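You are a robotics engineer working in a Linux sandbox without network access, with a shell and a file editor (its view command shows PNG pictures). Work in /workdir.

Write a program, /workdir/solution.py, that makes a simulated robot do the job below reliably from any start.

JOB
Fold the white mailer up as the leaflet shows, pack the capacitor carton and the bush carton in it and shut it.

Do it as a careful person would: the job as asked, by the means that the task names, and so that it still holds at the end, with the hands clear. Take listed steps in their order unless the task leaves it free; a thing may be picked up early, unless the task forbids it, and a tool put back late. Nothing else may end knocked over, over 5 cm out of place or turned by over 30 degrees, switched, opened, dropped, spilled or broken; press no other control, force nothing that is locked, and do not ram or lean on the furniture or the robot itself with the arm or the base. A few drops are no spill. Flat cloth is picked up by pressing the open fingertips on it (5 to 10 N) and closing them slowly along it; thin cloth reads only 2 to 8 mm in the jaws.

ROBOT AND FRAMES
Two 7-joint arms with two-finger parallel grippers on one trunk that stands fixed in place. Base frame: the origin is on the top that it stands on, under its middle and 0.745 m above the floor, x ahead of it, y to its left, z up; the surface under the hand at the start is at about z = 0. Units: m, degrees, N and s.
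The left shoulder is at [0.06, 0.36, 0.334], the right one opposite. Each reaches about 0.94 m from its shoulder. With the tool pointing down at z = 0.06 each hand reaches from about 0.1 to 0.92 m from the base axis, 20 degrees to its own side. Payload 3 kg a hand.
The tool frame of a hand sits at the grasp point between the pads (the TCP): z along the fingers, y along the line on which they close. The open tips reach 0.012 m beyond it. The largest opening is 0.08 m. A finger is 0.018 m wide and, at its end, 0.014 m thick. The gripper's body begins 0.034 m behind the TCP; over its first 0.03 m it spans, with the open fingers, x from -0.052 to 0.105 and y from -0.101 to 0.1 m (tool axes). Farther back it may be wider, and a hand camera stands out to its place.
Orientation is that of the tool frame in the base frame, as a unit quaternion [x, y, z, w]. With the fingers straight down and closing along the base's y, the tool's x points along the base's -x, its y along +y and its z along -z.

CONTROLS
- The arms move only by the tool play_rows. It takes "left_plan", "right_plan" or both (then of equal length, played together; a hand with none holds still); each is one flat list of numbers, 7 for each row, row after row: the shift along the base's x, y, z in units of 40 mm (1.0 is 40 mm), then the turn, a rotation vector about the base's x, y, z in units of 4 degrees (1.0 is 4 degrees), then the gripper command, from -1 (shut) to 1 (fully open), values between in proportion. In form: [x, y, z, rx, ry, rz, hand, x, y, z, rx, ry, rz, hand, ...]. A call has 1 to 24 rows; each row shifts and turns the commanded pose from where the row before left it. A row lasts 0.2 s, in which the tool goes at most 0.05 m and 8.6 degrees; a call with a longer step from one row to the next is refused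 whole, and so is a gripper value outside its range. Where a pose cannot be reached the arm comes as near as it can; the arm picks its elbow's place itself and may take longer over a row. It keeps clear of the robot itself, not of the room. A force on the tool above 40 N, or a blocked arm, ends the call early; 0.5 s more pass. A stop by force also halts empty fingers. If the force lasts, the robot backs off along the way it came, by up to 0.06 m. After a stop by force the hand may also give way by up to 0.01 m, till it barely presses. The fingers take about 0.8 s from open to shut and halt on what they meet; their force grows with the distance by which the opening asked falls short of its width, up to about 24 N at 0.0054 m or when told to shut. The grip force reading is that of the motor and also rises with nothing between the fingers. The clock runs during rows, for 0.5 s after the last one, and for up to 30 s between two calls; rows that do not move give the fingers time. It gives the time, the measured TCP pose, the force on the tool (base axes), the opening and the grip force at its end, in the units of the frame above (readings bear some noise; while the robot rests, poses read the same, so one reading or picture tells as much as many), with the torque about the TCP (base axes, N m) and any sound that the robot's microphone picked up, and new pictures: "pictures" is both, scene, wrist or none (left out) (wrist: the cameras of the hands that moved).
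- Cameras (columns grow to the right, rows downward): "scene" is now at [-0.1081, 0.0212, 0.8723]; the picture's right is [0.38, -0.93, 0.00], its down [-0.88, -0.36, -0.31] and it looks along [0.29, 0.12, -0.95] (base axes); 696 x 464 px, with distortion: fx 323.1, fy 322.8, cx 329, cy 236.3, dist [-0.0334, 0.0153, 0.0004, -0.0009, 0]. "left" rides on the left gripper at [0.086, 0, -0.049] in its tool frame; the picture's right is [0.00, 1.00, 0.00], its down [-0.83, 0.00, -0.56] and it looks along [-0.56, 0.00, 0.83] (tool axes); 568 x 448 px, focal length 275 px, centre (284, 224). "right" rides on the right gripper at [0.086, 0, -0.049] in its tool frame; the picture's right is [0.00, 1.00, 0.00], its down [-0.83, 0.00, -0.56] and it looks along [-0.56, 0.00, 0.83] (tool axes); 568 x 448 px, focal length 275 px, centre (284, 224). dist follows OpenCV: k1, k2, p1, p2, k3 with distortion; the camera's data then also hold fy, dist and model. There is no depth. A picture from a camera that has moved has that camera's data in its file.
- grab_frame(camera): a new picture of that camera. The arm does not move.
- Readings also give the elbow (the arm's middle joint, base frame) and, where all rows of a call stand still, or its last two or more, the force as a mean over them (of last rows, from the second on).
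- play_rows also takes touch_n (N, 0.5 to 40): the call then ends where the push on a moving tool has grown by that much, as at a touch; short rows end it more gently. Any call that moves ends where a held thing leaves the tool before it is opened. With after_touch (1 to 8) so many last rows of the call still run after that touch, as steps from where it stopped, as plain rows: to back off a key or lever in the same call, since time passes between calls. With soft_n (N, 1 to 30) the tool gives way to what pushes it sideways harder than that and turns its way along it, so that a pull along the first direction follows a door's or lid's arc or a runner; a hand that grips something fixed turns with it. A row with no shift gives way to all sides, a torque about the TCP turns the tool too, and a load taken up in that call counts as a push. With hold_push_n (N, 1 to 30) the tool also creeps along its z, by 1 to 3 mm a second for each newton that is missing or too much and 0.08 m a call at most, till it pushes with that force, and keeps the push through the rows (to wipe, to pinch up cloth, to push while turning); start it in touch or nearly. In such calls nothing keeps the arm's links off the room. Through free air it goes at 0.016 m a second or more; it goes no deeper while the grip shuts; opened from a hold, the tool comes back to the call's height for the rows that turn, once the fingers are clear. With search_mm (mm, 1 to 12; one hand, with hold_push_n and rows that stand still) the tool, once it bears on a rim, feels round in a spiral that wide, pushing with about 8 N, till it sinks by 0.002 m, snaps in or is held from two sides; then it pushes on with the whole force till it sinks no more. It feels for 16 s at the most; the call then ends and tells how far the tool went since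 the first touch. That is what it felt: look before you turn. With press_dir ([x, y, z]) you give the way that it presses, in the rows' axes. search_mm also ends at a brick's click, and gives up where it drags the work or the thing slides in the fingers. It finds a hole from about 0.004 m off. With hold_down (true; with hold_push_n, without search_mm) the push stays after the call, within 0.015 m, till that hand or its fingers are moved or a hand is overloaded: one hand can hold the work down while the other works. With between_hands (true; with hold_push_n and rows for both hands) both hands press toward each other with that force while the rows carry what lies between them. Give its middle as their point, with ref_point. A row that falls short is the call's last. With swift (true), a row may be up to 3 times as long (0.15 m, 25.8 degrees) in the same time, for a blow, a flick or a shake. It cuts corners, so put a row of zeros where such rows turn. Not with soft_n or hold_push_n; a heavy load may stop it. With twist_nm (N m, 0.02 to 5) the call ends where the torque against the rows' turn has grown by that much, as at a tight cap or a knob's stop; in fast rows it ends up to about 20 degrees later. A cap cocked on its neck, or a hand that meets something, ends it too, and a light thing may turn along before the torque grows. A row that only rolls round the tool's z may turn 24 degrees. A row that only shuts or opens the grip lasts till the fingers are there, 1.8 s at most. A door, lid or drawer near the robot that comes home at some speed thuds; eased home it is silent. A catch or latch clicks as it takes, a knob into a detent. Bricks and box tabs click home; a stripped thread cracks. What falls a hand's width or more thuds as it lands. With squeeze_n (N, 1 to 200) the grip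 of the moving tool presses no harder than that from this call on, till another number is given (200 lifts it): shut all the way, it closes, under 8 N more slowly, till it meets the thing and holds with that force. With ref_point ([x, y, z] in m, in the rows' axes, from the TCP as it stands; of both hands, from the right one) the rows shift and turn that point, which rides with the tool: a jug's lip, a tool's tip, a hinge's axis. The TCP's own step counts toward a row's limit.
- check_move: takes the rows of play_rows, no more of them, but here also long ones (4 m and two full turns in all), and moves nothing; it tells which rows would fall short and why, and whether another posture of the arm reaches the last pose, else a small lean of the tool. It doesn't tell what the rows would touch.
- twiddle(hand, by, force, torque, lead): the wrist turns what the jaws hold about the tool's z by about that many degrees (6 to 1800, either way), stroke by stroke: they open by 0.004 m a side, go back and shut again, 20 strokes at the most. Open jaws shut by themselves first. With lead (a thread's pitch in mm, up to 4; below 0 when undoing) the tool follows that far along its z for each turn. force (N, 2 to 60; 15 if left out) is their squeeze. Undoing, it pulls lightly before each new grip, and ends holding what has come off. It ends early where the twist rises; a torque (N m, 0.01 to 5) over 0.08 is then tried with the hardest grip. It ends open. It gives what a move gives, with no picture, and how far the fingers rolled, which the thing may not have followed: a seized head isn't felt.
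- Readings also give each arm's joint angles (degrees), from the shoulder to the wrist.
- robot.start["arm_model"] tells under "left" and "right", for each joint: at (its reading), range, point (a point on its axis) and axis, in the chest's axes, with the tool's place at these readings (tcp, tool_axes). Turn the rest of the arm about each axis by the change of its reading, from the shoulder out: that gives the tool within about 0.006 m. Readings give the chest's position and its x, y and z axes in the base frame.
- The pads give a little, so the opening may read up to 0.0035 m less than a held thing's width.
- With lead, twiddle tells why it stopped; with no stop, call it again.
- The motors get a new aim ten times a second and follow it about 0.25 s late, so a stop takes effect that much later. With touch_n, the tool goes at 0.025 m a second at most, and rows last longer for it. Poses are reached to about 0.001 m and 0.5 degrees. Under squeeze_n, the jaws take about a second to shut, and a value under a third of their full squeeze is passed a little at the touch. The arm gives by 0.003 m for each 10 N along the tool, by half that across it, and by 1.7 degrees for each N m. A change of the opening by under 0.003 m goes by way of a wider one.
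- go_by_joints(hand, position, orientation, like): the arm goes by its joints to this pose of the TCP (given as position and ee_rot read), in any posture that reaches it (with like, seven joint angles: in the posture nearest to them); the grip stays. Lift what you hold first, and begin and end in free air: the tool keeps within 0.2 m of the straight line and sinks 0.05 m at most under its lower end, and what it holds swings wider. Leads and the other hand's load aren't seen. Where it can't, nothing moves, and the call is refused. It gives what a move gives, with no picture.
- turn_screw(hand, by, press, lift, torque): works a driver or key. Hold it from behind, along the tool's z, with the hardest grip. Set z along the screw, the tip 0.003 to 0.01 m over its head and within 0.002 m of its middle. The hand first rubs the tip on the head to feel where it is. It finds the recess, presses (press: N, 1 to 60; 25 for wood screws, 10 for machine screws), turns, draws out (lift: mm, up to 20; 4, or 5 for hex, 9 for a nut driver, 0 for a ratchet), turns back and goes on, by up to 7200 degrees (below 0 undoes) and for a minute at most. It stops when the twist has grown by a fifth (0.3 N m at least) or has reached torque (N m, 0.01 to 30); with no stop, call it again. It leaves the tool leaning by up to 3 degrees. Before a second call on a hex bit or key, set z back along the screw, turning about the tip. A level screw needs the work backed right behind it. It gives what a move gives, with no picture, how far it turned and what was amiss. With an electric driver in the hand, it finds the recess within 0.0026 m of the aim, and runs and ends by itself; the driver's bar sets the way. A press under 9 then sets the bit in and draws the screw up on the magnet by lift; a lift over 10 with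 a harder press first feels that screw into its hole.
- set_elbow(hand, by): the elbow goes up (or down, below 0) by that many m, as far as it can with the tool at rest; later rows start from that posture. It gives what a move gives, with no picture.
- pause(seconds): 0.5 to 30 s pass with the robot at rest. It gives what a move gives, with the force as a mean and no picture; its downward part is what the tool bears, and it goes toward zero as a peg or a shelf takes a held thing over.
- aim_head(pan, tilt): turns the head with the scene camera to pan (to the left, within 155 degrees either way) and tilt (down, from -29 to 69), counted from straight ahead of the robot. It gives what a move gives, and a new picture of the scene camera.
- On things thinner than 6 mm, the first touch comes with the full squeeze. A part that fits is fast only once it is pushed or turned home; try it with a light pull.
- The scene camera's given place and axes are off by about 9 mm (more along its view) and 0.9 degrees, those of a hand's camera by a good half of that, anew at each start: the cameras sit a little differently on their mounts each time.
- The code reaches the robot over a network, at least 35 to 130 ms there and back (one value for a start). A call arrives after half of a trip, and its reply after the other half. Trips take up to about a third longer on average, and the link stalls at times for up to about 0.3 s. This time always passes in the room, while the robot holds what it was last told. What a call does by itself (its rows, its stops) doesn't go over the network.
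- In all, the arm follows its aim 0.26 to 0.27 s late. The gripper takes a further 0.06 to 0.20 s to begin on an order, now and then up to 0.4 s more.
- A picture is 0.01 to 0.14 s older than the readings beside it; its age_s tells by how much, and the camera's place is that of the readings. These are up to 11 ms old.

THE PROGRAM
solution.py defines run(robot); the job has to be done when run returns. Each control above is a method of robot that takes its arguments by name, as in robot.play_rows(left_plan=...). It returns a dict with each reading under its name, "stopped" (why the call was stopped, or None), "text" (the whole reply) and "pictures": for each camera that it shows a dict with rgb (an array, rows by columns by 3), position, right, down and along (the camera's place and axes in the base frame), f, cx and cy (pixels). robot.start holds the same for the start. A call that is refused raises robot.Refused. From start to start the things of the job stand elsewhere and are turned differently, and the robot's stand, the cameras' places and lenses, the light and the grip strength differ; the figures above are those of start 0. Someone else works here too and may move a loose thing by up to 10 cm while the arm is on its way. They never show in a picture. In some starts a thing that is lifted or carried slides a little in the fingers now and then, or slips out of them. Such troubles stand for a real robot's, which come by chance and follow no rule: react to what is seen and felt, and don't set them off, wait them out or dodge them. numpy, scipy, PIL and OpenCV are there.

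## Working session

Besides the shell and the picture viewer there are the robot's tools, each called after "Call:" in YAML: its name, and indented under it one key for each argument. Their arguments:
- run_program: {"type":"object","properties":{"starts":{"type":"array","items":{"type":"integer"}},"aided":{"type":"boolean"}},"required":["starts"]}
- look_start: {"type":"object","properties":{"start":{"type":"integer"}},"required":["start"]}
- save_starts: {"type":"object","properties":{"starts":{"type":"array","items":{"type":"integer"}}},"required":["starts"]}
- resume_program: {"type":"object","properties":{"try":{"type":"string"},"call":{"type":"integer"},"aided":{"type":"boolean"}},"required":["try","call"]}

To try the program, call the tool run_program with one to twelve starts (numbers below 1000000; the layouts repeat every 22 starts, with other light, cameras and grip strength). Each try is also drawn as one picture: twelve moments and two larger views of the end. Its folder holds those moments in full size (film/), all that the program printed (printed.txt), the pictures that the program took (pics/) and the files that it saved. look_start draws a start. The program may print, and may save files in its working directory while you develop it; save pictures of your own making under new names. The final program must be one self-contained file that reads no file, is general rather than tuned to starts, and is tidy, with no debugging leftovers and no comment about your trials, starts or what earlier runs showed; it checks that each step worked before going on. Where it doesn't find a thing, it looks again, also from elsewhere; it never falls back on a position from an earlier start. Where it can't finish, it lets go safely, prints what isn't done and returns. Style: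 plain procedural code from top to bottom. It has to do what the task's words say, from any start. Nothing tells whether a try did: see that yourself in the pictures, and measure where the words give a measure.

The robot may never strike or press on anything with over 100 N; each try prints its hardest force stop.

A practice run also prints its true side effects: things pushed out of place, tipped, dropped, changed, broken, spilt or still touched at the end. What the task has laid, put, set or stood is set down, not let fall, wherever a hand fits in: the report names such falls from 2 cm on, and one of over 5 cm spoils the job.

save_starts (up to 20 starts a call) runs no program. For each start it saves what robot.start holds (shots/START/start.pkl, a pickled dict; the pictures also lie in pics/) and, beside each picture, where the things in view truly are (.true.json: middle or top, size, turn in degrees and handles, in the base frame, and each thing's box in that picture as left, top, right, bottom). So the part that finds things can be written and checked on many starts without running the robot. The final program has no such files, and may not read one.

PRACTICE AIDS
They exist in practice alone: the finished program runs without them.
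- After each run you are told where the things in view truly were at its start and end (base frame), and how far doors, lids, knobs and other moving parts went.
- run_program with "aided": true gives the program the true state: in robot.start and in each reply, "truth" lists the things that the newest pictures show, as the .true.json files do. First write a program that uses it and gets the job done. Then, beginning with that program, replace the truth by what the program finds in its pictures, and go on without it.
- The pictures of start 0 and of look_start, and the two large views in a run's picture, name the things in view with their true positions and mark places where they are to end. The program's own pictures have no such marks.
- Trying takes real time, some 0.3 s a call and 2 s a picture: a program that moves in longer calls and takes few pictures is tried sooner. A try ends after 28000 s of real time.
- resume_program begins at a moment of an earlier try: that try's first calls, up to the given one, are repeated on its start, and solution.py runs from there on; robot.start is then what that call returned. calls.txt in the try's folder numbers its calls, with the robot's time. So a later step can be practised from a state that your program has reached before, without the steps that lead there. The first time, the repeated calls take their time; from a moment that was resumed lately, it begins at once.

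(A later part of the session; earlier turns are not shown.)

```bash
cd /workdir; cat dev/lib1.py; cat dev/t4.py
```

```text
import numpy as np, json, pickle, time
from scipy.spatial.transform import Rotation as Rot
np.set_printoptions(precision=1, suppress=True, linewidth=220)
S = {}
AM = {'left': {'at': [2.14, -30.61, -0.38, 147.1, -0.21, 63.51, 1.91], 'range': [[-164.0, 164.0], [-99.0, 99.0], [-164.0, 164.0], [6.0, 174.0], [-164.0, 164.0], [-33.0, 179.0], [-209.0, 119.0]], 'point': [[0.06, 0.36, 0.0], [0.06, 0.36, 0.0], [-0.1008, 0.366, 0.272], [-0.0298, 0.3639, 0.314], [0.3505, 0.3515, 0.2165], [0.3505, 0.3515, 0.2165], [0.4384, 0.3486, 0.1095]], 'axis': [[0.0, 0.0, -1.0], [0.0373, 0.9993, 0.0], [0.5088, -0.019, -0.8607], [0.0316, 0.9995, -0.0033], [-0.8945, 0.0298, 0.4462], [0.0333, 0.9994, 0.0], [0.0001, 0.0, 1.0]], 'slides': [False, False, False, False, False, False, False], 'tcp': [0.4384, 0.3486, 0.0095], 'tool_axes': [[-1.0, 0.0001, 0.0001], [0.0001, 1.0, 0.0], [-0.0001, 0.0, -1.0]]}, 'right': {'at': [34.18, 1.69, 4.97, 120.91, -0.18, 57.41, 39.24], 'range': [[-164.0, 164.0], [-99.0, 99.0], [-164.0, 164.0], [6.0, 174.0], [-164.0, 164.0], [-33.0, 179.0], [-209.0, 119.0]], 'point': [[0.06, -0.36, 0.0], [0.06, -0.36, 0.0], [0.0677, -0.3548, 0.3159], [0.1316, -0.3027, 0.3135], [0.4168, -0.0701, 0.1762], [0.4168, -0.0701, 0.1762], [0.4849, -0.0144, 0.0692]], 'axis': [[0.0, 0.0, 1.0], [-0.5618, 0.8273, 0.0], [0.0243, 0.0165, 0.9996], [-0.6314, 0.7755, 0.0025], [0.6525, 0.533, -0.5386], [-0.6326, 0.7745, 0.0], [0.0001, 0.0, -1.0]], 'slides': [False, False, False, False, False, False, False], 'tcp': [0.4849, -0.0144, -0.0308], 'tool_axes': [[-1.0, -0.0001, -0.0001], [-0.0001, 1.0, 0.0], [0.0001, 0.0, -1.0]]}}
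HANDS = ('left', 'right')
SIDE = {'left': 1, 'right': -1}
TIP = 12.3
class Stop(Exception): pass
def run(robot):
    begin(robot)
    try: main()
    except Stop: pass
def sind(a): return np.sin(np.radians(a))
def cosd(a): return np.cos(np.radians(a))
def wrap(a): return (a+180) % 360-180
def Rz(a): return Rot.from_euler('z', a, degrees=True).as_matrix()
def axes(q): return Rot.from_rotvec([-q[5], q[4], 0], degrees=True).as_matrix()@Rz(q[3])@np.diag([1., -1, -1])
def tcp(q): return (np.asarray(q[:3])-axes(q)[:, 2]*TIP)/1000
def measured(h, near=None):
    r = S['r']; R = Rot.from_quat(r[h+'_ee_rot']).as_matrix(); up = -R[:, 2]
    lean = up[:2]/max(np.hypot(*up[:2]), 1e-9)*np.degrees(np.arctan2(np.hypot(*up[:2]), up[2]))
    x = Rot.from_rotvec([lean[1], -lean[0], 0], degrees=True).apply(R[:, 0])
    near = S['c'][h][3] if near is None else near
    return np.r_[np.array(r[h+'_position'])*1000+R[:, 2]*TIP, near+wrap(np.degrees(np.arctan2(x[1], x[0]))-near), lean, r[h+'_width']*1000]
def begin(robot):
    S['robot'] = robot; S['T'] = {}; S['swing'] = {h: 0 for h in HANDS}; S['model'] = robot.start.get('arm_model', AM)
    note(robot.start); S['r'] = robot.pause(seconds=0.5); note(S['r']); S['c'] = {}
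    for h in HANDS:
        j = S['r'][h+'_joint angles']
        S['c'][h] = measured(h, SIDE[h]*(180-j[0]-j[2]+j[4]+j[6]))
        if S['r'][h+'_finger_force'] > 4: S['c'][h][6] = 0
    locate()
def note(r):
    S['seen'] = set()
    for t in r.get('truth', []):
        n = t['name'].replace('white mailer ', ''); o = S['T'].get(n, t); S['T'][n] = t; S['seen'].add(n)
        if 'now' not in t and 'centre' in t and n != 'white mailer' and np.linalg.norm(np.subtract(o['centre'], t['centre'])) > .003: print('   MOVED', n, o['centre'], t['centre'])
def locate():
    t = S['T']['white mailer']; S['box'] = np.array([t['centre'][0]*1000, t['centre'][1]*1000, wrap(t['yaw']-90)]); return S['box']
NAMES = [('F', 'front wall'), ('B', 'back wall'), ('lid', 'lid'), ('tuck', 'tuck flap'), ('|+ fe', 'right front ear'), ('be', 'right back ear'), ('o', 'right outer wall'), ('t', 'right wall top'), ('i', 'right inner wall'), ('w', 'right lid wing'),
         ('|- fe', 'left front ear'), ('be', 'left back ear'), ('o', 'left outer wall'), ('t', 'left wall top'), ('i', 'left inner wall'), ('w', 'left lid wing')]
def angles():
    T = S['T']; m = T['white mailer']; out = []
    for a, n in NAMES:
        if n in S['seen'] and abs(T[n]['now']) > 0.6: out.append(f"{a}={T[n]['now']:.0f}")
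        elif a[0] == '|': out.append(a[:2])
    return ' '.join(out)+f" @{np.array(m['centre'])*1000} {wrap(m['yaw']-90):.0f} tilt {m.get('tilt')}"+('' if 'white mailer' in S['seen'] else '?')
def B(x, y, z, az, lx=0, ly=0, gap=0, by=(0, 0, 0)):
    """hand pose in the base frame that puts the tool point `by` (from the fingertip centre, tool axes) at a box point"""
    bx, by_, yaw = S['box']; R = Rz(yaw)
    q = np.r_[R@[x, y, z]+[bx, by_, 0], az+yaw, (R@[lx, ly, 0])[:2], gap]
    q[:3] -= axes(q)@by
    return q
def inbox(q):
    bx, by, yaw = S['box']; R = Rz(-yaw)
    return np.r_[R@(q[:3]-[bx, by, 0]), q[3]-yaw, (R@[q[4], q[5], 0])[:2], q[6]]
def rows(h, way, step=30, turn=7):
    q = S['c'][h]; out = []
    for w in way:
        w = np.asarray(w, float)
        ang = np.hypot(w[3]-q[3], np.hypot(*(w-q)[4:6]))
        n = int(max(1, np.ceil(np.linalg.norm(tcp(w)-tcp(q))*1000/step-1e-6), np.ceil(ang/turn)))
        out += [q+(w-q)*k/n for k in range(1, n+1)]; q = w
    return out
def play0(paths, rest=0, **kw):
    n = max(len(v) for v in paths.values())+rest
    paths = {h: list(v)+[v[-1]]*(n-len(v)) for h, v in paths.items()}
    size = int(np.ceil(n/np.ceil(n/24)))
    for i in range(0, n, size):
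        plans = {}
        for h, v in paths.items():
            flat = []
            for q in v[i:i+size]:
                q0 = S['c'][h]
                flat += [*((tcp(q)-tcp(q0))/0.04), *(Rot.from_matrix(axes(q)@axes(q0).T).as_rotvec(degrees=True)/4), np.clip(q[6]/40-1, -1, 1)]
                S['c'][h] = np.array(q)
            plans[h+'_plan'] = [float(x) for x in flat]
        S['r'] = S['robot'].play_rows(**plans, **kw); note(S['r'])
        open('texts.txt','a').write(S['r']['text']+'\n====\n')
        odd = [l for l in S['r']['text'].split('\n') if any(w in l for w in ('short', 'sound', 'leant', 'click', 'heard', 'stopped'))]
        odd = [l[:200] for l in odd if 'as much as was asked' not in l]
        if odd: print('   !!', odd)
        if S['r']['stopped'] or 'out of reach' in S['r']['text']:
            if 'out of reach' in S['r']['text'] or 'blocked' in S['r']['text']:
                for h in paths: show(h, f"ABORT at {measured(h)}", True)
                raise Stop
            for h in paths: S['c'][h][:6] = measured(h)[:6]
            return False
    for h in paths:
        e = measured(h)[:3]-S['c'][h][:3]
        if np.linalg.norm(e) > 5+np.linalg.norm(force(h))/1.5: print('   resync', h, e); S['c'][h][:3] += e
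    return True
def go(h, *way, step=30, turn=7, rest=0, **kw): return play({h: rows(h, way, step, turn)}, rest, **kw)
def up(q, z):
    q = np.array(q); q[2] = z; return q
def alter(h, **kw):
    q = S['c'][h].copy()
    for k, v in kw.items(): q[['x', 'y', 'z', 'az', 'lx', 'ly', 'gap'].index(k)] = v
    return q
def joints(h, q, like=None):
    kw = {} if like is None else {'like': [float(v) for v in like]}
    S['r'] = S['robot'].go_by_joints(hand=h, position=[float(v) for v in tcp(q)], orientation=[float(v) for v in Rot.from_matrix(axes(q)).as_quat()], **kw); note(S['r'])
    S['c'][h][:6] = q[:6]
    if S['r']['stopped']: print('   !!', S['r']['stopped']); S['c'][h][:6] = measured(h)[:6]; show(h, 'ABORT', True); raise Stop
def grab(h):
    r = S['robot'].grab_frame(camera=h); note(r); return r
def force(h): return Rz(-S['box'][2])@np.array(S['r'].get(h+'_mean force', S['r'][h+'_ft_force']))
def show(h, tag='', J=False):
    m = measured(h)
    print(tag, h[0], inbox(m)[:3], 'e', (inbox(m)-inbox(S['c'][h]))[:3], 'F', force(h), f'w{m[6]:.0f}', angles(), *(['J', np.round(S['r'][h+'_joint angles']).astype(int)] if J else []))
def chain(h, j):
    m = S['model'][h]; A = np.array(m['axis']); P = np.array(m['point']); R = np.eye(3); t = np.array(S['r']['chest position'], float)
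    for i, Q in enumerate(Rot.from_rotvec(A*np.subtract(j, m['at'])[:, None], degrees=True).as_matrix()):
        p = P[i].copy(); P[i] = R@p+t; A[i] = R@A[i]; R = R@Q; t = P[i]-R@p
    return R@m['tcp']+t, R@np.array(m['tool_axes']).T, P, A
def forward(h, j): return chain(h, j)[:2]
def jacobian(p, P, A): return np.vstack([np.cross(A, p-P).T, .3*A.T])
def solve(h, q, j):
    j = np.array(j, float)
    for k in range(30):
        p, R, P, A = chain(h, j); e = np.r_[tcp(q)-p, .3*Rot.from_matrix(axes(q)@R.T).as_rotvec()]
        if np.linalg.norm(e) < 2e-4: break
        d = np.degrees(np.linalg.lstsq(jacobian(p, P, A), e, rcond=1e-3)[0]); j += d*min(1, 12/np.abs(d).max())
    return j
def strain(h, j): return np.array([j[4]-S['swing'][h], .5*j[2], 2*max(abs(j[2])-60, 0), 12*max(j[3]-172, 0), 4*max(-29-j[5], 0)])
def eased(h, q, j, steps=4):
    j = np.array(j, float)
    for k in range(steps):
        p, R, P, A = chain(h, j); e = np.degrees(np.r_[tcp(q)-p, .3*Rot.from_matrix(axes(q)@R.T).as_rotvec()]); s = strain(h, j)
        G = np.array([strain(h, j+u)-s for u in np.eye(7)]).T
        d = np.linalg.lstsq(np.vstack([1000*jacobian(p, P, A), G, .5*np.eye(7)]), np.r_[1000*e, -s, np.zeros(7)], rcond=None)[0]; j += d*min(1, 12/np.abs(d).max())
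    return solve(h, q, j)
def hop(h, q, to):
    j = np.array(S['r'][h+'_joint angles']); q0 = S['c'][h].copy(); n = int(np.abs(to-j).max()/30)+1
    try:
        for t in np.arange(1, n+1)/n: joints(h, q0+(q-q0)*t, solve(h, q0+(q-q0)*t, j+(to-j)*t))
    except S['robot'].Refused as e: print('   hop refused', str(e)[:100]); play0({h: rows(h, [q])})
def canon(h, q):
    s = SIDE[h]; swing = S['swing'][h]; j1 = -s*np.degrees(np.arctan2(q[1]-360*s, q[0]-60)); E = np.eye(7)
    j = np.array([j1, 10, 0, 140, swing, 30, s*q[3]-180+j1-swing])
    for k in range(40):
        p, R, P, A = chain(h, j); A[:3] = np.eye(3); P[:3] = P[1]
        e = np.degrees(np.r_[tcp(q)-p, .3*Rot.from_matrix(axes(q)@R.T).as_rotvec()])
        w = np.array([1, 2.5, 12*(j[3] > 172), 6*(j[5] < -29)])
        G = np.array([E[4], A[3, 1]*E[0]-A[3, 0]*E[1], E[3], E[5]])*w[:, None]
        miss = np.array([swing-j[4], -np.degrees(A[3, 2]), 172-j[3], -29-j[5]])*w
        d = np.linalg.lstsq(np.vstack([3000*jacobian(p, P, A), G, .7*E]), np.r_[3000*e, miss, np.zeros(7)], rcond=None)[0]; d *= min(1, 12/np.abs(d).max())
        a, b, c = (Rot.from_rotvec(d[:3], degrees=True)*Rot.from_euler('ZYZ', j[:3]*[-s, 1, -s], degrees=True)).as_euler('ZYZ', degrees=True)*[-s, 1, -s]
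        j = np.r_[(a, b, c) if abs(c) < 90 else (wrap(a+180), -b, wrap(c+180)), j[3:]+d[3:]]
        if np.abs(d).max() < .1: break
    return j
def settle(h, swing=None):
    if swing is not None: S['swing'][h] = swing
    q = S['c'][h].copy(); hop(h, q, canon(h, q))
def glide(h, *way, swing=None):
    if swing is not None: S['swing'][h] = swing
    for q in way:
        q = np.array(q, float)
        if abs(q[6]-S['c'][h][6]) > 1: go(h, alter(h, gap=q[6]))
        hop(h, q, canon(h, q))
def play(paths, rest=0, guard=None, **kw):
    guard = S.get('guard', False) if guard is None else guard
    n = max(len(v) for v in paths.values()); paths = {h: list(v)+[v[-1]]*(n-len(v)) for h, v in paths.items()}
    free = {h: S['r'][h+'_joint angles'] for h in paths}; best = dict(free)
    for i in range(n if guard else 0):
        free = {h: solve(h, v[i], free[h]) for h, v in paths.items()}; best = {h: eased(h, v[i], best[h]) for h, v in paths.items()}
        bad = [h for h in paths if np.linalg.norm(strain(h, free[h])) > max(35, 18+np.linalg.norm(strain(h, best[h])))]
        if bad:
            if i and not play0({h: v[:i] for h, v in paths.items()}, **kw): return False
            for h in bad:
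                if len(paths) == 1: hop(h, paths[h][i], best[h])
                else: settle(h)
            if i == 0 and len(paths) > 1: return play0({h: v[:1] for h, v in paths.items()}, **kw) and (n == 1 or play({h: v[1:] for h, v in paths.items()}, rest, **kw))
            return play({h: v[min(i+(len(paths) == 1), n-1):] for h, v in paths.items()}, rest, i < n-1, **kw)
    return play0(paths, rest, **kw)
def posture(h, j, az):
    p, R = forward(h, j)
    S['r'] = S['robot'].go_by_joints(hand=h, position=[float(v) for v in p], orientation=[float(v) for v in Rot.from_matrix(R).as_quat()], like=[float(v) for v in j]); note(S['r'])
    if S['r']['stopped']: print('   !!', S['r']['stopped'])
    S['c'][h][:6] = measured(h, az)[:6]
def fly(h, q, swing=None):
    if swing is not None: S['swing'][h] = swing
    q = np.array(q, float); joints(h, q, canon(h, q))
def can(h, *way):
    q0 = S['c'][h]; flat = []
    for q in way:
        q = np.array(q, float)
        flat += [*((tcp(q)-tcp(q0))/0.04), *(Rot.from_matrix(axes(q)@axes(q0).T).as_rotvec(degrees=True)/4), np.clip(q[6]/40-1, -1, 1)]; q0 = q
    t = S['robot'].check_move(**{h+'_plan': [float(v) for v in flat]})['text']; S['why'] = t
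    return 'short by' not in t
def limit(f, good, bad, n=6):
    for k in range(n):
        m = (good+bad)/2
        if f(m): good = m
        else: bad = m
    return round(good)
NAMES=[n for n in NAMES if n[0] in ('F','B','lid','tuck','w')]
def wing(s,hold=3):
    H,h=HW(s); P=lambda x,y,az,lx,ly,gap,z=118:M(s,x,y,z,az,lx,ly,gap,by=(0,-gap/2,0)); Q=lambda x,y,az,lx,ly,gap,z=112:M(s,x,y,z,az,lx,ly,gap,by=(0,gap/2,0))
    glide(h,P(-84,118,85,14,0,80,150),P(-88,118,85,14,0,80),swing=0); show(h,'behind',True)
    go(h,P(-52,116,88,16,3,80),P(-36,108,75,22,4,80),P(-26,96,55,24,6,60),P(-22,84,35,25,7,44),step=10,rest=1); show(h,'90',True)
    go(h,P(-22,105,30,28,0,50),P(10,118,10,32,0,50,130),P(10,135,0,32,0,0,130),Q(-46,140,0,32,0,0)); show(h,'again',True)
    go(h,Q(-44,118,0,33,3,0),Q(-30,90,0,35,5,10),Q(-32,70,0,35,5,40),step=10,rest=1); show(h,'120',True)
    go(h,Q(-42,54,0,35,5,70),Q(-52,48,0,35,5,80),step=6,rest=1); show(h,'160',True)
    S['robot'].pause(seconds=hold)
    go(h,Q(-38,54,0,35,5,70),Q(-15,72,0,35,5,70),Q(5,85,0,30,5,70),step=10,rest=1); show(h,'rest',True)
def lidpt(lid,tk,d=50.5,off=0,Bw=88):
    a=Bw-90+lid; b=a+tk
    return np.array([-52.5-59*cosd(Bw)+101*sind(a)+d*sind(b)-off*cosd(b),1.5+59*sind(Bw)+101*cosd(a)+d*cosd(b)+off*sind(b)])
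def tuck(s=1,y=35,top=105):
    H,h=HW(s); R=lambda p,lean,dx=0,dz=0:M(s,p[0]+dx,y,p[1]+dz,90,lean,0,80,by=(0,-42,-46)); F=lambda p,lean,dx=0,dz=0:M(s,p[0]+dx,y,p[1]+dz,90,lean,0,80,by=(0,42,-46))
    p=lidpt(0,0,Bw=83)
    glide(h,R(p,25,-25,60),swing=0); go(h,R(p,25,-15,8)); show(h,'over',True); draw('over',((90,0),))
    go(h,R(lidpt(8,3,Bw=90),25,-1.5,3),step=8,rest=1); show(h,'fwd',True)
    go(h,*[R(lidpt(8-k/5,k,Bw=90),25+k/4,-1.5,-3) for k in (5,15,25,35)],step=3,rest=1); show(h,35,True); draw('35',((90,0),))
    go(h,R(lidpt(0,25),28,-10,12),F(lidpt(0,15),0,10,12)); show(h,'off',True)
    go(h,*[F(lidpt(0,k),np.interp(k,[70,110],[0,24]),1,0) for k in np.linspace(25,top,12)],step=6,rest=1); show(h,top,True); draw('top',((90,0),))
    go(h,F(lidpt(0,70),0,8,5),F(lidpt(0,45),0,12,55)); show(h,'rest',True)
def shut(h='left',y=0,tk=97):
    s=SIDE[h]; C=lambda x,z,lean=0:M(s,x,y,z,90,lean,0,0,by=(0,-14,0))
    glide(h,C(30,175),swing=0); go(h,C(30,150),C(50,120),C(85,100),step=10); show(h,'palm',True); draw('palm',((90,0),))
    for x,z in ((85,88),(70,82),(56,78),(50,72),(48,66),(48,63)): go(h,C(x,z),step=4,rest=1); show(h,(x,z))
    draw('in',((90,0),))
    go(h,C(66,63),step=5); show(h,'out'); go(h,C(72,50),C(72,16),step=4,rest=1); show(h,'home',True); go(h,C(75,80)); show(h,'end'); draw('end',((90,0),))
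def sgrip(s,gap=0,z=22): return M(s,38,-85,z,0,0,0,gap)
def side(s):
    H,h=HW(s); glide(H,sgrip(s,36,85)+[15,0,0,0,0,0,0],swing=0); go(H,sgrip(s,36,66),sgrip(s,36),step=15); go(H,sgrip(s),rest=3); show(H,'side',True)
def unside(s):
    H,h=HW(s); go(H,sgrip(s,36),rest=2); go(H,sgrip(s,36,66),sgrip(s,36,85)+[15,0,0,0,0,0,0],step=15)
def enter(s):
    H,h=HW(s); G=lambda y,r,g=36:M(s,52.5+r*cosd(86),-y,1.5+r*sind(86),-90,4,-5,g)
    glide(H,G(135,68),swing=-30); go(H,G(64,68),step=10,rest=1); show(H,'swept',True); go(H,G(64,24),step=10); go(H,fgrip(s),rest=3); show(H,'took',True)
def leave(s):
    H,h=HW(s); go(H,fgrip(s,30),rest=1); go(H,fgrip(s,30,r=70))
def shut(h='left',y=0):
    s=SIDE[h]; A=lambda a,lean,dz=0:M(s,*np.insert(lidpt(a,0,0)+[0,2+dz],1,y),90,lean,0,80,by=(0,-10,-46))
    R=lambda x,z,gap,lean=6:M(s,x,y,z,90,lean,0,gap,by=(0,-gap/2,0))
    glide(h,A(-4,-8,85),swing=0); go(h,A(-4,-8,35)); go(h,A(0,-10,15),A(8,-10),step=6,rest=1); show(h,8,True)
    go(h,A(15,-8),A(25,-4),step=8,rest=1); show(h,25); draw('25',((90,0),)); go(h,A(35,3),A(45,8),step=8,rest=1); show(h,45)
    go(h,R(-5,97,80),R(11,100,80),R(11,100,62),step=8,rest=1); show(h,60); draw('60',((90,0),))
    for x,z in ((2,94),(-6,89),(-13,84),(-13,78),(-14,73)): go(h,R(x,z,62),step=4,rest=1); show(h,(x,z))
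    draw('in',((90,0),))
    go(h,R(-14,73,80,3),R(-5,74,80,3),R(20,80,80,3),step=5); show(h,'out'); go(h,R(25,61,80,4),step=3,rest=1); show(h,'home',True); go(h,R(25,100,80)); show(h,'end'); draw('end',((90,0),))
def fgrip(s,gap=0,a=87,r=24,out=None): return M(s,52.5+r*cosd(a),S.get('gy',-72),1.5+r*sind(a),-90,90-a,-(S.get('out',5) if out is None else out),gap)
def wing(s,hold=3):
    H,h=HW(s); P=lambda x,y,az,lx,ly,gap,z=118:M(s,x,y,z,az,lx,ly,gap,by=(0,-gap/2,0)); Q=lambda x,y,az,lx,ly,gap,z=112:M(s,x,y,z,az,lx,ly,gap,by=(0,gap/2,0))
    glide(h,P(-84,118,85,14,0,80,150),P(-88,118,85,14,0,80),swing=0); show(h,'behind',True)
    go(h,P(-52,116,88,16,3,80),P(-36,108,82,20,5,80),P(-26,96,72,22,8,60),P(-22,85,62,22,10,50),step=10,rest=1); show(h,'90',True)
    go(h,P(-22,108,55,26,4,50),P(10,125,25,32,0,50,130),P(5,138,0,32,0,0,130),Q(-46,140,0,32,0,0)); show(h,'again',True)
    go(h,Q(-44,118,0,33,3,0),Q(-30,90,-5,33,8,30),Q(-32,70,-5,33,12,60),step=10,rest=1); show(h,'120',True)
    go(h,Q(-42,54,-5,33,14,80),Q(-52,48,-5,33,14,80),step=6,rest=1); show(h,'160',True)
    S['robot'].pause(seconds=hold)
    go(h,Q(-38,56,-5,33,14,80),Q(-20,80,-5,33,10,80),Q(-5,100,0,30,5,80),step=10,rest=1); show(h,'rest',True)
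def tuck(h='left',y=0,top=108,Bw=84):
    s=SIDE[h]; R=lambda p,lean,dx=0,dz=0:M(s,p[0]+dx,y,p[1]+dz,90,lean,0,80,by=(0,-42,-46)); F=lambda p,lean,dx=0,dz=0:M(s,p[0]+dx,y,p[1]+dz,90,lean,0,80,by=(0,42,-46))
    p=lidpt(0,0,Bw=Bw)
    glide(h,R(p,25,-25,60),swing=0); go(h,R(p,25,-15,8)); show(h,'over',True); draw('over',((90,0),))
    go(h,R(lidpt(8,3,Bw=90),25,-1.5,1),step=8,rest=1); show(h,'fwd',True)
    go(h,*[R(lidpt(8-k/5,k,Bw=90),25+k/4,-1.5,-3) for k in (5,15,25,35)],step=3,rest=1); show(h,35,True); draw('35',((90,0),))
    go(h,R(lidpt(0,25),28,-10,12),F(lidpt(0,15),0,10,12)); show(h,'off',True)
    go(h,*[F(lidpt(0,k),np.interp(k,[70,110],[0,24]),1,0) for k in np.linspace(25,top,12)],step=6,rest=1); show(h,top,True); draw('top',((90,0),))
    go(h,F(lidpt(0,70),0,8,5),F(lidpt(0,45),0,12,55)); show(h,'rest',True)
def shut(h='left',y=0,V=1):
    s=SIDE[h]; F=lambda p,lean=0,gap=80:M(s,p[0],y,p[1],90,lean,0,gap,by=(0,gap/2,0)); R=lambda x,z,gap=80,lean=0:M(s,x,y,z,90,lean,0,gap,by=(0,-gap/2,0))
    T=lambda lid,tk,d=38:lidpt(lid,tk,d,1.5,86); sh=show if V else lambda *a:0
    glide(h,F(T(0,58)+[0,30],-8),swing=0); go(h,F(T(0,58),-8),F(T(0,85),-8),step=8,rest=1); sh(h,'85',True)
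    for lid,tk,lean in ((15,90,-8),(30,90,-14),(42,90,-18),(52,92,-12),(54,100,-5),(55,108,0)):
        go(h,F(T(lid,tk),lean),step=6,rest=1); sh(h,(lid,tk),True)
        if V and lid in (42,55): draw(str(lid),((90,0),))
    go(h,F(T(62,107),3),step=3,rest=1); sh(h,62); go(h,F((44,64),4),step=3,rest=1); sh(h,'in',True)
    if V: draw('in',((90,0),))
    go(h,F((52,64),6),F((70,64),8),F((85,64),9),step=4,rest=1); sh(h,'out'); go(h,R(15,60,80,6),step=3,rest=1); sh(h,'home',True); go(h,R(15,100)); show(h,'end')
    if V: draw('end',((90,0),))
def shut(h='left',y=0,V=1,way=((36,76,44,58),(44,90,43,55),(52,104,38,52),(58,110,33,50),(67,108,25,50),(77,103,16,50))):
    s=SIDE[h]; F=lambda p,lean=0,gap=80:M(s,p[0],y,p[1],90,lean,0,gap,by=(0,gap/2,0)); R=lambda x,z,gap=80,lean=0:M(s,x,y,z,90,lean,0,gap,by=(0,-gap/2,0))
    T=lambda lid,tk,d=42:lidpt(lid,tk,d,1.5,89); sh=show if V else lambda *a:0
    def P(lid,tk,d,e):
        f=T(lid,tk,d); v=f-T(lid,0,-e); return F(f,np.degrees(np.arctan2(-v[1],v[0])),min(80,np.hypot(*v)))
    glide(h,F(T(0,58)+[0,30],-4),swing=0); go(h,F(T(0,58),-4),F(T(3,72),-4),step=8,rest=1); sh(h,'85',True)
    for lid,tk,lean in ((17,77,-8),(30,80,-18)):
        go(h,F(T(lid,tk),lean),step=6,rest=1); sh(h,(lid,tk),True)
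    for w in way:
        go(h,P(*w),step=4,turn=3,rest=1); sh(h,(w,inbox(P(*w))[4].round()),True)
        if V and w[0] in (36,58): draw(str(w),((90,0),))
    if V: draw('in',((90,0),))
    r=T(way[-1][0],0,-way[-1][3]); go(h,R(*r,80,6),step=4,rest=1); sh(h,'out'); go(h,R(r[0]+4,61.5,80,6),step=3,rest=1); sh(h,'home',True); go(h,R(0,100)); show(h,'end')
    if V: draw('end',((90,0),))
def take(s,swing=-30):
    H,h=HW(s)
    glide(H,fgrip(s,50,86,r=100),fgrip(s,50,86,r=62),swing=swing); go(H,fgrip(s,36,86),step=15); go(H,fgrip(s,0,86),fgrip(s),rest=3); show(H,'took',True)
def tgrip(s,gap=0,z=168,x=-57): return M(s,x,S.get('ty',-10),z,-90,0,0,gap)
def ttake(s,swing=-20):
    H,h=HW(s)
    glide(H,tgrip(s,70,230),swing=swing); go(H,tgrip(s,70),step=15); go(H,tgrip(s),rest=3); show(H,'took',True)
def fgrip(s,gap=0,a=87,r=None,out=None):
    r=r or S.get('gr',24); return M(s,52.5+r*cosd(a),S.get('gy',-72),1.5+r*sind(a),-90,90-a,-(S.get('out',5) if out is None else out),gap)
def wing(s,hold=3):
    H,h=HW(s); P=lambda x,y,az,lx,ly,gap,z=118:M(s,x,y,z,az,lx,ly,gap,by=(0,-gap/2,0)); Q=lambda x,y,az,lx,ly,gap,z=112:M(s,x,y,z,az,lx,ly,gap,by=(0,gap/2,0))
    glide(h,P(-84,118,85,14,0,80,150),P(-88,118,85,14,0,80),swing=0); show(h,'behind',True)
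    go(h,P(-52,116,88,16,3,80),P(-36,108,82,20,5,80),P(-26,96,72,22,8,60),P(-22,85,62,22,10,50),step=10,rest=1); show(h,'90',True)
    go(h,P(-22,108,55,26,8,50),P(8,125,30,30,8,50,130),P(8,138,5,30,8,0,130),rest=3); go(h,Q(-46,140,0,32,8,0)); show(h,'again',True)
    go(h,Q(-44,118,0,33,8,0),Q(-30,90,-5,33,10,30),Q(-32,70,-5,33,13,60),step=10,rest=1); show(h,'120',True)
    go(h,Q(-42,54,-5,33,15,80),Q(-52,48,-5,33,15,80),step=6,rest=1); show(h,'160',True)
    S['robot'].pause(seconds=hold)
    go(h,Q(-38,56,-5,33,15,80),Q(-20,80,-5,33,10,80),Q(-12,100,0,25,5,80),step=10,rest=1); show(h,'rest',True)
def wg(s,gap=0,r=45,a=84): return M(s,52.5+r*cosd(a),-42,1.5+r*sind(a),-90,90-a,0,gap)
def wtake(s):
    H,h=HW(s); glide(H,wg(s,50,75)+[25,0,0,0,0,0,0],swing=-30); go(H,wg(s,50,66),wg(s,36),step=15); go(H,wg(s),rest=3,squeeze_n=200); show(H,'took',True)
def wleave(s):
    H,h=HW(s); go(H,wg(s,36),rest=2); go(H,wg(s,36,70)); glide(H,M(s,85,-75,85,-45,0,0,36),M(s,50,-170,115,-50,0,0,80),swing=0); show(H,'left',True)
def tail():
    wtake(1); glide('left',B(50,170,115,50,gap=80)); wing(1)
    glide('left',[240,175,140,70,15,0,80]); carry('right',lambda:wg(1),[(235,10,0)]); wleave(1); grab('scene'); locate()
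    glide('left',M(-1,85,-75,85,-45,0,0,50)); wtake(-1); carry('left',lambda:wg(-1),[(235,25,0)]); wing(-1); glide('right',[290,-160,140,-70,0,0,80]); carry('left',lambda:wg(-1),[(255,-5,0)]); wleave(-1); grab('scene'); locate()
    glide('right',[300,-80,235,-90,0,0,80]); tuck('right'); grab('scene'); locate(); shut('right')
def shut(h='left',y=0,V=1,way=((47,52,38,52),(47,72,40,52),(47,92,36,52),(49,106,31,52),(55,113,27,52),(63,113,23,52),(73,109,17,52),(83,103,11,52))):
    s=SIDE[h]; F=lambda p,lean=0,gap=80:M(s,p[0],y,p[1],90,lean,0,gap,by=(0,gap/2,0)); R=lambda x,z,gap=80,lean=0:M(s,x,y,z,90,lean,0,gap,by=(0,-gap/2,0))
    T=lambda lid,tk,d=22:lidpt(lid,tk,d,1.5,89); sh=show if V else lambda *a:0
    def P(lid,tk,d,e):
        f=T(lid,tk,d); v=f-T(lid,0,-e); return R(*(f-v),min(80,np.hypot(*v)),np.degrees(np.arctan2(-v[1],v[0])))
    glide(h,F((-80,205),0),swing=0); go(h,F((-76,174),0),F(T(3,58,24)-[14,0],0),F(T(15,60,24)-[14,1],-6),F(T(24,62,11),-10),F(T(34,63,14),-20),step=7,rest=1); sh(h,32,True)
    for w in way:
        go(h,P(*w),step=4,turn=3,rest=1); sh(h,(w,int(inbox(P(*w))[4])),True)
    r=T(way[-1][0],0,-way[-1][3]); go(h,R(*r,80,4),step=4,rest=1); sh(h,'out'); go(h,R(r[0]+4,61,80,5),step=3,rest=1); sh(h,'home',True); S['robot'].pause(seconds=10); go(h,R(0,100)); show(h,'end')
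def thing(n):
    t=S['T'][n]; return np.array(t['centre'][:2])*1000,t['yaw']
def pack(n,c,az,lean,y):
    h='right'; P=lambda z,g=80:np.array([c[0]+z*sind(lean)*cosd(az),c[1]+z*sind(lean)*sind(az),8+z,az,lean*cosd(az),lean*sind(az),g])
    glide(h,[290,100,170,-20,0,0,80],[200,130,170,-45,0,0,80],swing=0)
    go(h,P(60)); grab(h); go(h,P(25),P(0),step=15); show(h,'down',True); go(h,P(0,0),rest=3,squeeze_n=12); show(h,'grip'); go(h,P(60,0),rest=4); show(h,'up',True)
    if lean:
        c=(160,190); az=-40; go(h,P(40,0)); go(h,P(2,0),step=10,rest=1); go(h,P(2),rest=2); go(h,P(60)); lean=0; go(h,P(80)); grab(h); c,a=thing(n); print(c,a)
        go(h,P(25),P(0),step=15); go(h,P(0,0),rest=3,squeeze_n=12); go(h,P(60,0),rest=4); show(h,'up',True)
    go(h,[220,170,170,-30,0,0,0],[300,120,170,-10,0,0,0],B(40,y,120,0)); grab(h); locate()
    go(h,B(4,y,90,0),B(4,y,30,0),step=20); go(h,B(4,y,17,0),step=3,rest=2); show(h,'in',True); go(h,B(4,y,17,0,gap=47),rest=3); show(h,'let'); go(h,B(4,y,90,0,gap=47),B(30,y,130,0,gap=70)); grab(h); print(thing(n))
def heeled(h,q,j7):
    S['swing'][h]=0; j=canon(h,q)
    for v in np.linspace(j[6],j7,8)[1:].tolist()+[j7]*3:
        p,R,P,A=chain(h,j); j[6]=v
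        for k in range(3):
            p,R,P,A=chain(h,j); e=np.r_[tcp(q)-p,.3*Rot.from_matrix(axes(q)@R.T).as_rotvec()]; j[:6]+=np.degrees(np.linalg.lstsq(jacobian(p,P,A)[:,:6],e,rcond=1e-3)[0])
    return j
def tail():
    glide('left',[300,120,170,70,0,0,80],M(-1,85,-75,85,-65,0,0,50)); wtake(-1); carry('left',lambda:wg(-1),[(235,25,0)]); wing(-1); glide('right',[290,-160,140,-70,0,0,80]); carry('left',lambda:wg(-1),[(232,-25,0)]); wleave(-1); grab('scene'); locate()
    glide('right',M(1,85,-75,85,-45,0,0,50)); wtake(1); carry('right',lambda:wg(1),[(235,-65,0)]); wing(1)
    glide('left',[240,175,140,70,15,0,80]); carry('right',lambda:wg(1),[(255,5,0)]); wleave(1); grab('scene'); locate()
    glide('right',[300,-80,235,-90,0,0,80]); tuck('right'); grab('scene'); locate(); shut('right')
def tuck(h='right',top=108,V=1):
    s=SIDE[h]; sh=show if V else lambda *a:0
    G=lambda a,gap=0,x=-62,z=161,d=14:M(s,x+d*sind(a),0,z+d*cosd(a),90,a,0,gap); F=lambda p,lean,dx=0,dz=0:M(s,p[0]+dx,0,p[1]+dz,90,lean,0,80,by=(0,42,-46))
    glide(h,G(0,80,-66,d=65),swing=0); go(h,G(0,80,-66),G(-3,20),step=12); go(h,G(-3),rest=3); sh(h,'grip',True)
    go(h,G(0,z=159.5),G(20,x=-66,z=159),G(42,x=-70,z=158.5),turn=4,rest=1); sh(h,'bent',True)
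    go(h,G(22,x=-66,z=160)); go(h,G(22,80,x=-66,z=162),rest=2); sh(h,'open'); go(h,F(lidpt(0,22,Bw=86),0,25,10)); sh(h,'off',True)
    go(h,F(lidpt(0,22,Bw=84),0,1,6),*[F(lidpt(0,k,Bw=84),np.interp(k,[70,110],[0,24]),1,0) for k in np.linspace(25,top,12)],step=6,rest=1); sh(h,top,True)
    go(h,F(lidpt(0,70),0,8,5),F(lidpt(0,45),0,12,55)); show(h,'rest',True)
def shut(h='right',V=1,x0=107):
    s=SIDE[h]; sh=show if V else lambda *a:0; R=lambda x,z,lean,e=-9:B(x,0,z,0,lean,0,80,by=(e,0,0))
    glide(h,R(80,200,12),R(80,90,12),swing=0); go(h,R(66,12,12)); go(h,R(55,12,12),step=4); carry(h,lambda:R(55,12,12),[(x0+8,0,0)]); S['box'][0]=x0; go(h,R(54,12,12),step=2,rest=1); sh(h,'foot',True)
    go(h,R(70,20,12),R(75,100,20),R(40,205,30),R(-30,200,30,9)); sh(h,'above',True); T=lambda lid,tk,d:lidpt(lid,tk,d,1.5,88)
    go(h,R(*T(0,60,30),30,9),R(*T(8,68,30),30,9),R(*T(25,70,30),28,9),R(*T(45,68,30),26,9),R(*T(60,64,30),30,9),R(*T(76,60,30),35,9),step=7,rest=1); sh(h,'creased',True); S['robot'].pause(seconds=10)
    go(h,R(*T(55,60,30),25,9),R(*T(35,55,30),15,9),R(48,150,10),step=10,rest=1); sh(h,'rest',True)
    for w in ((48,125),(48,108),(42,92),(41,80),(44,70),(46,63)): go(h,R(*w,10),step=4,rest=1); sh(h,w)
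    go(h,R(52,66,10),R(60,80,10),R(55,110,10),R(20,110,8),step=8); sh(h,'off'); go(h,R(22,61,8),step=4,rest=1); sh(h,'home',True); S['robot'].pause(seconds=20); go(h,R(22,100,8)); show(h,'end')
```

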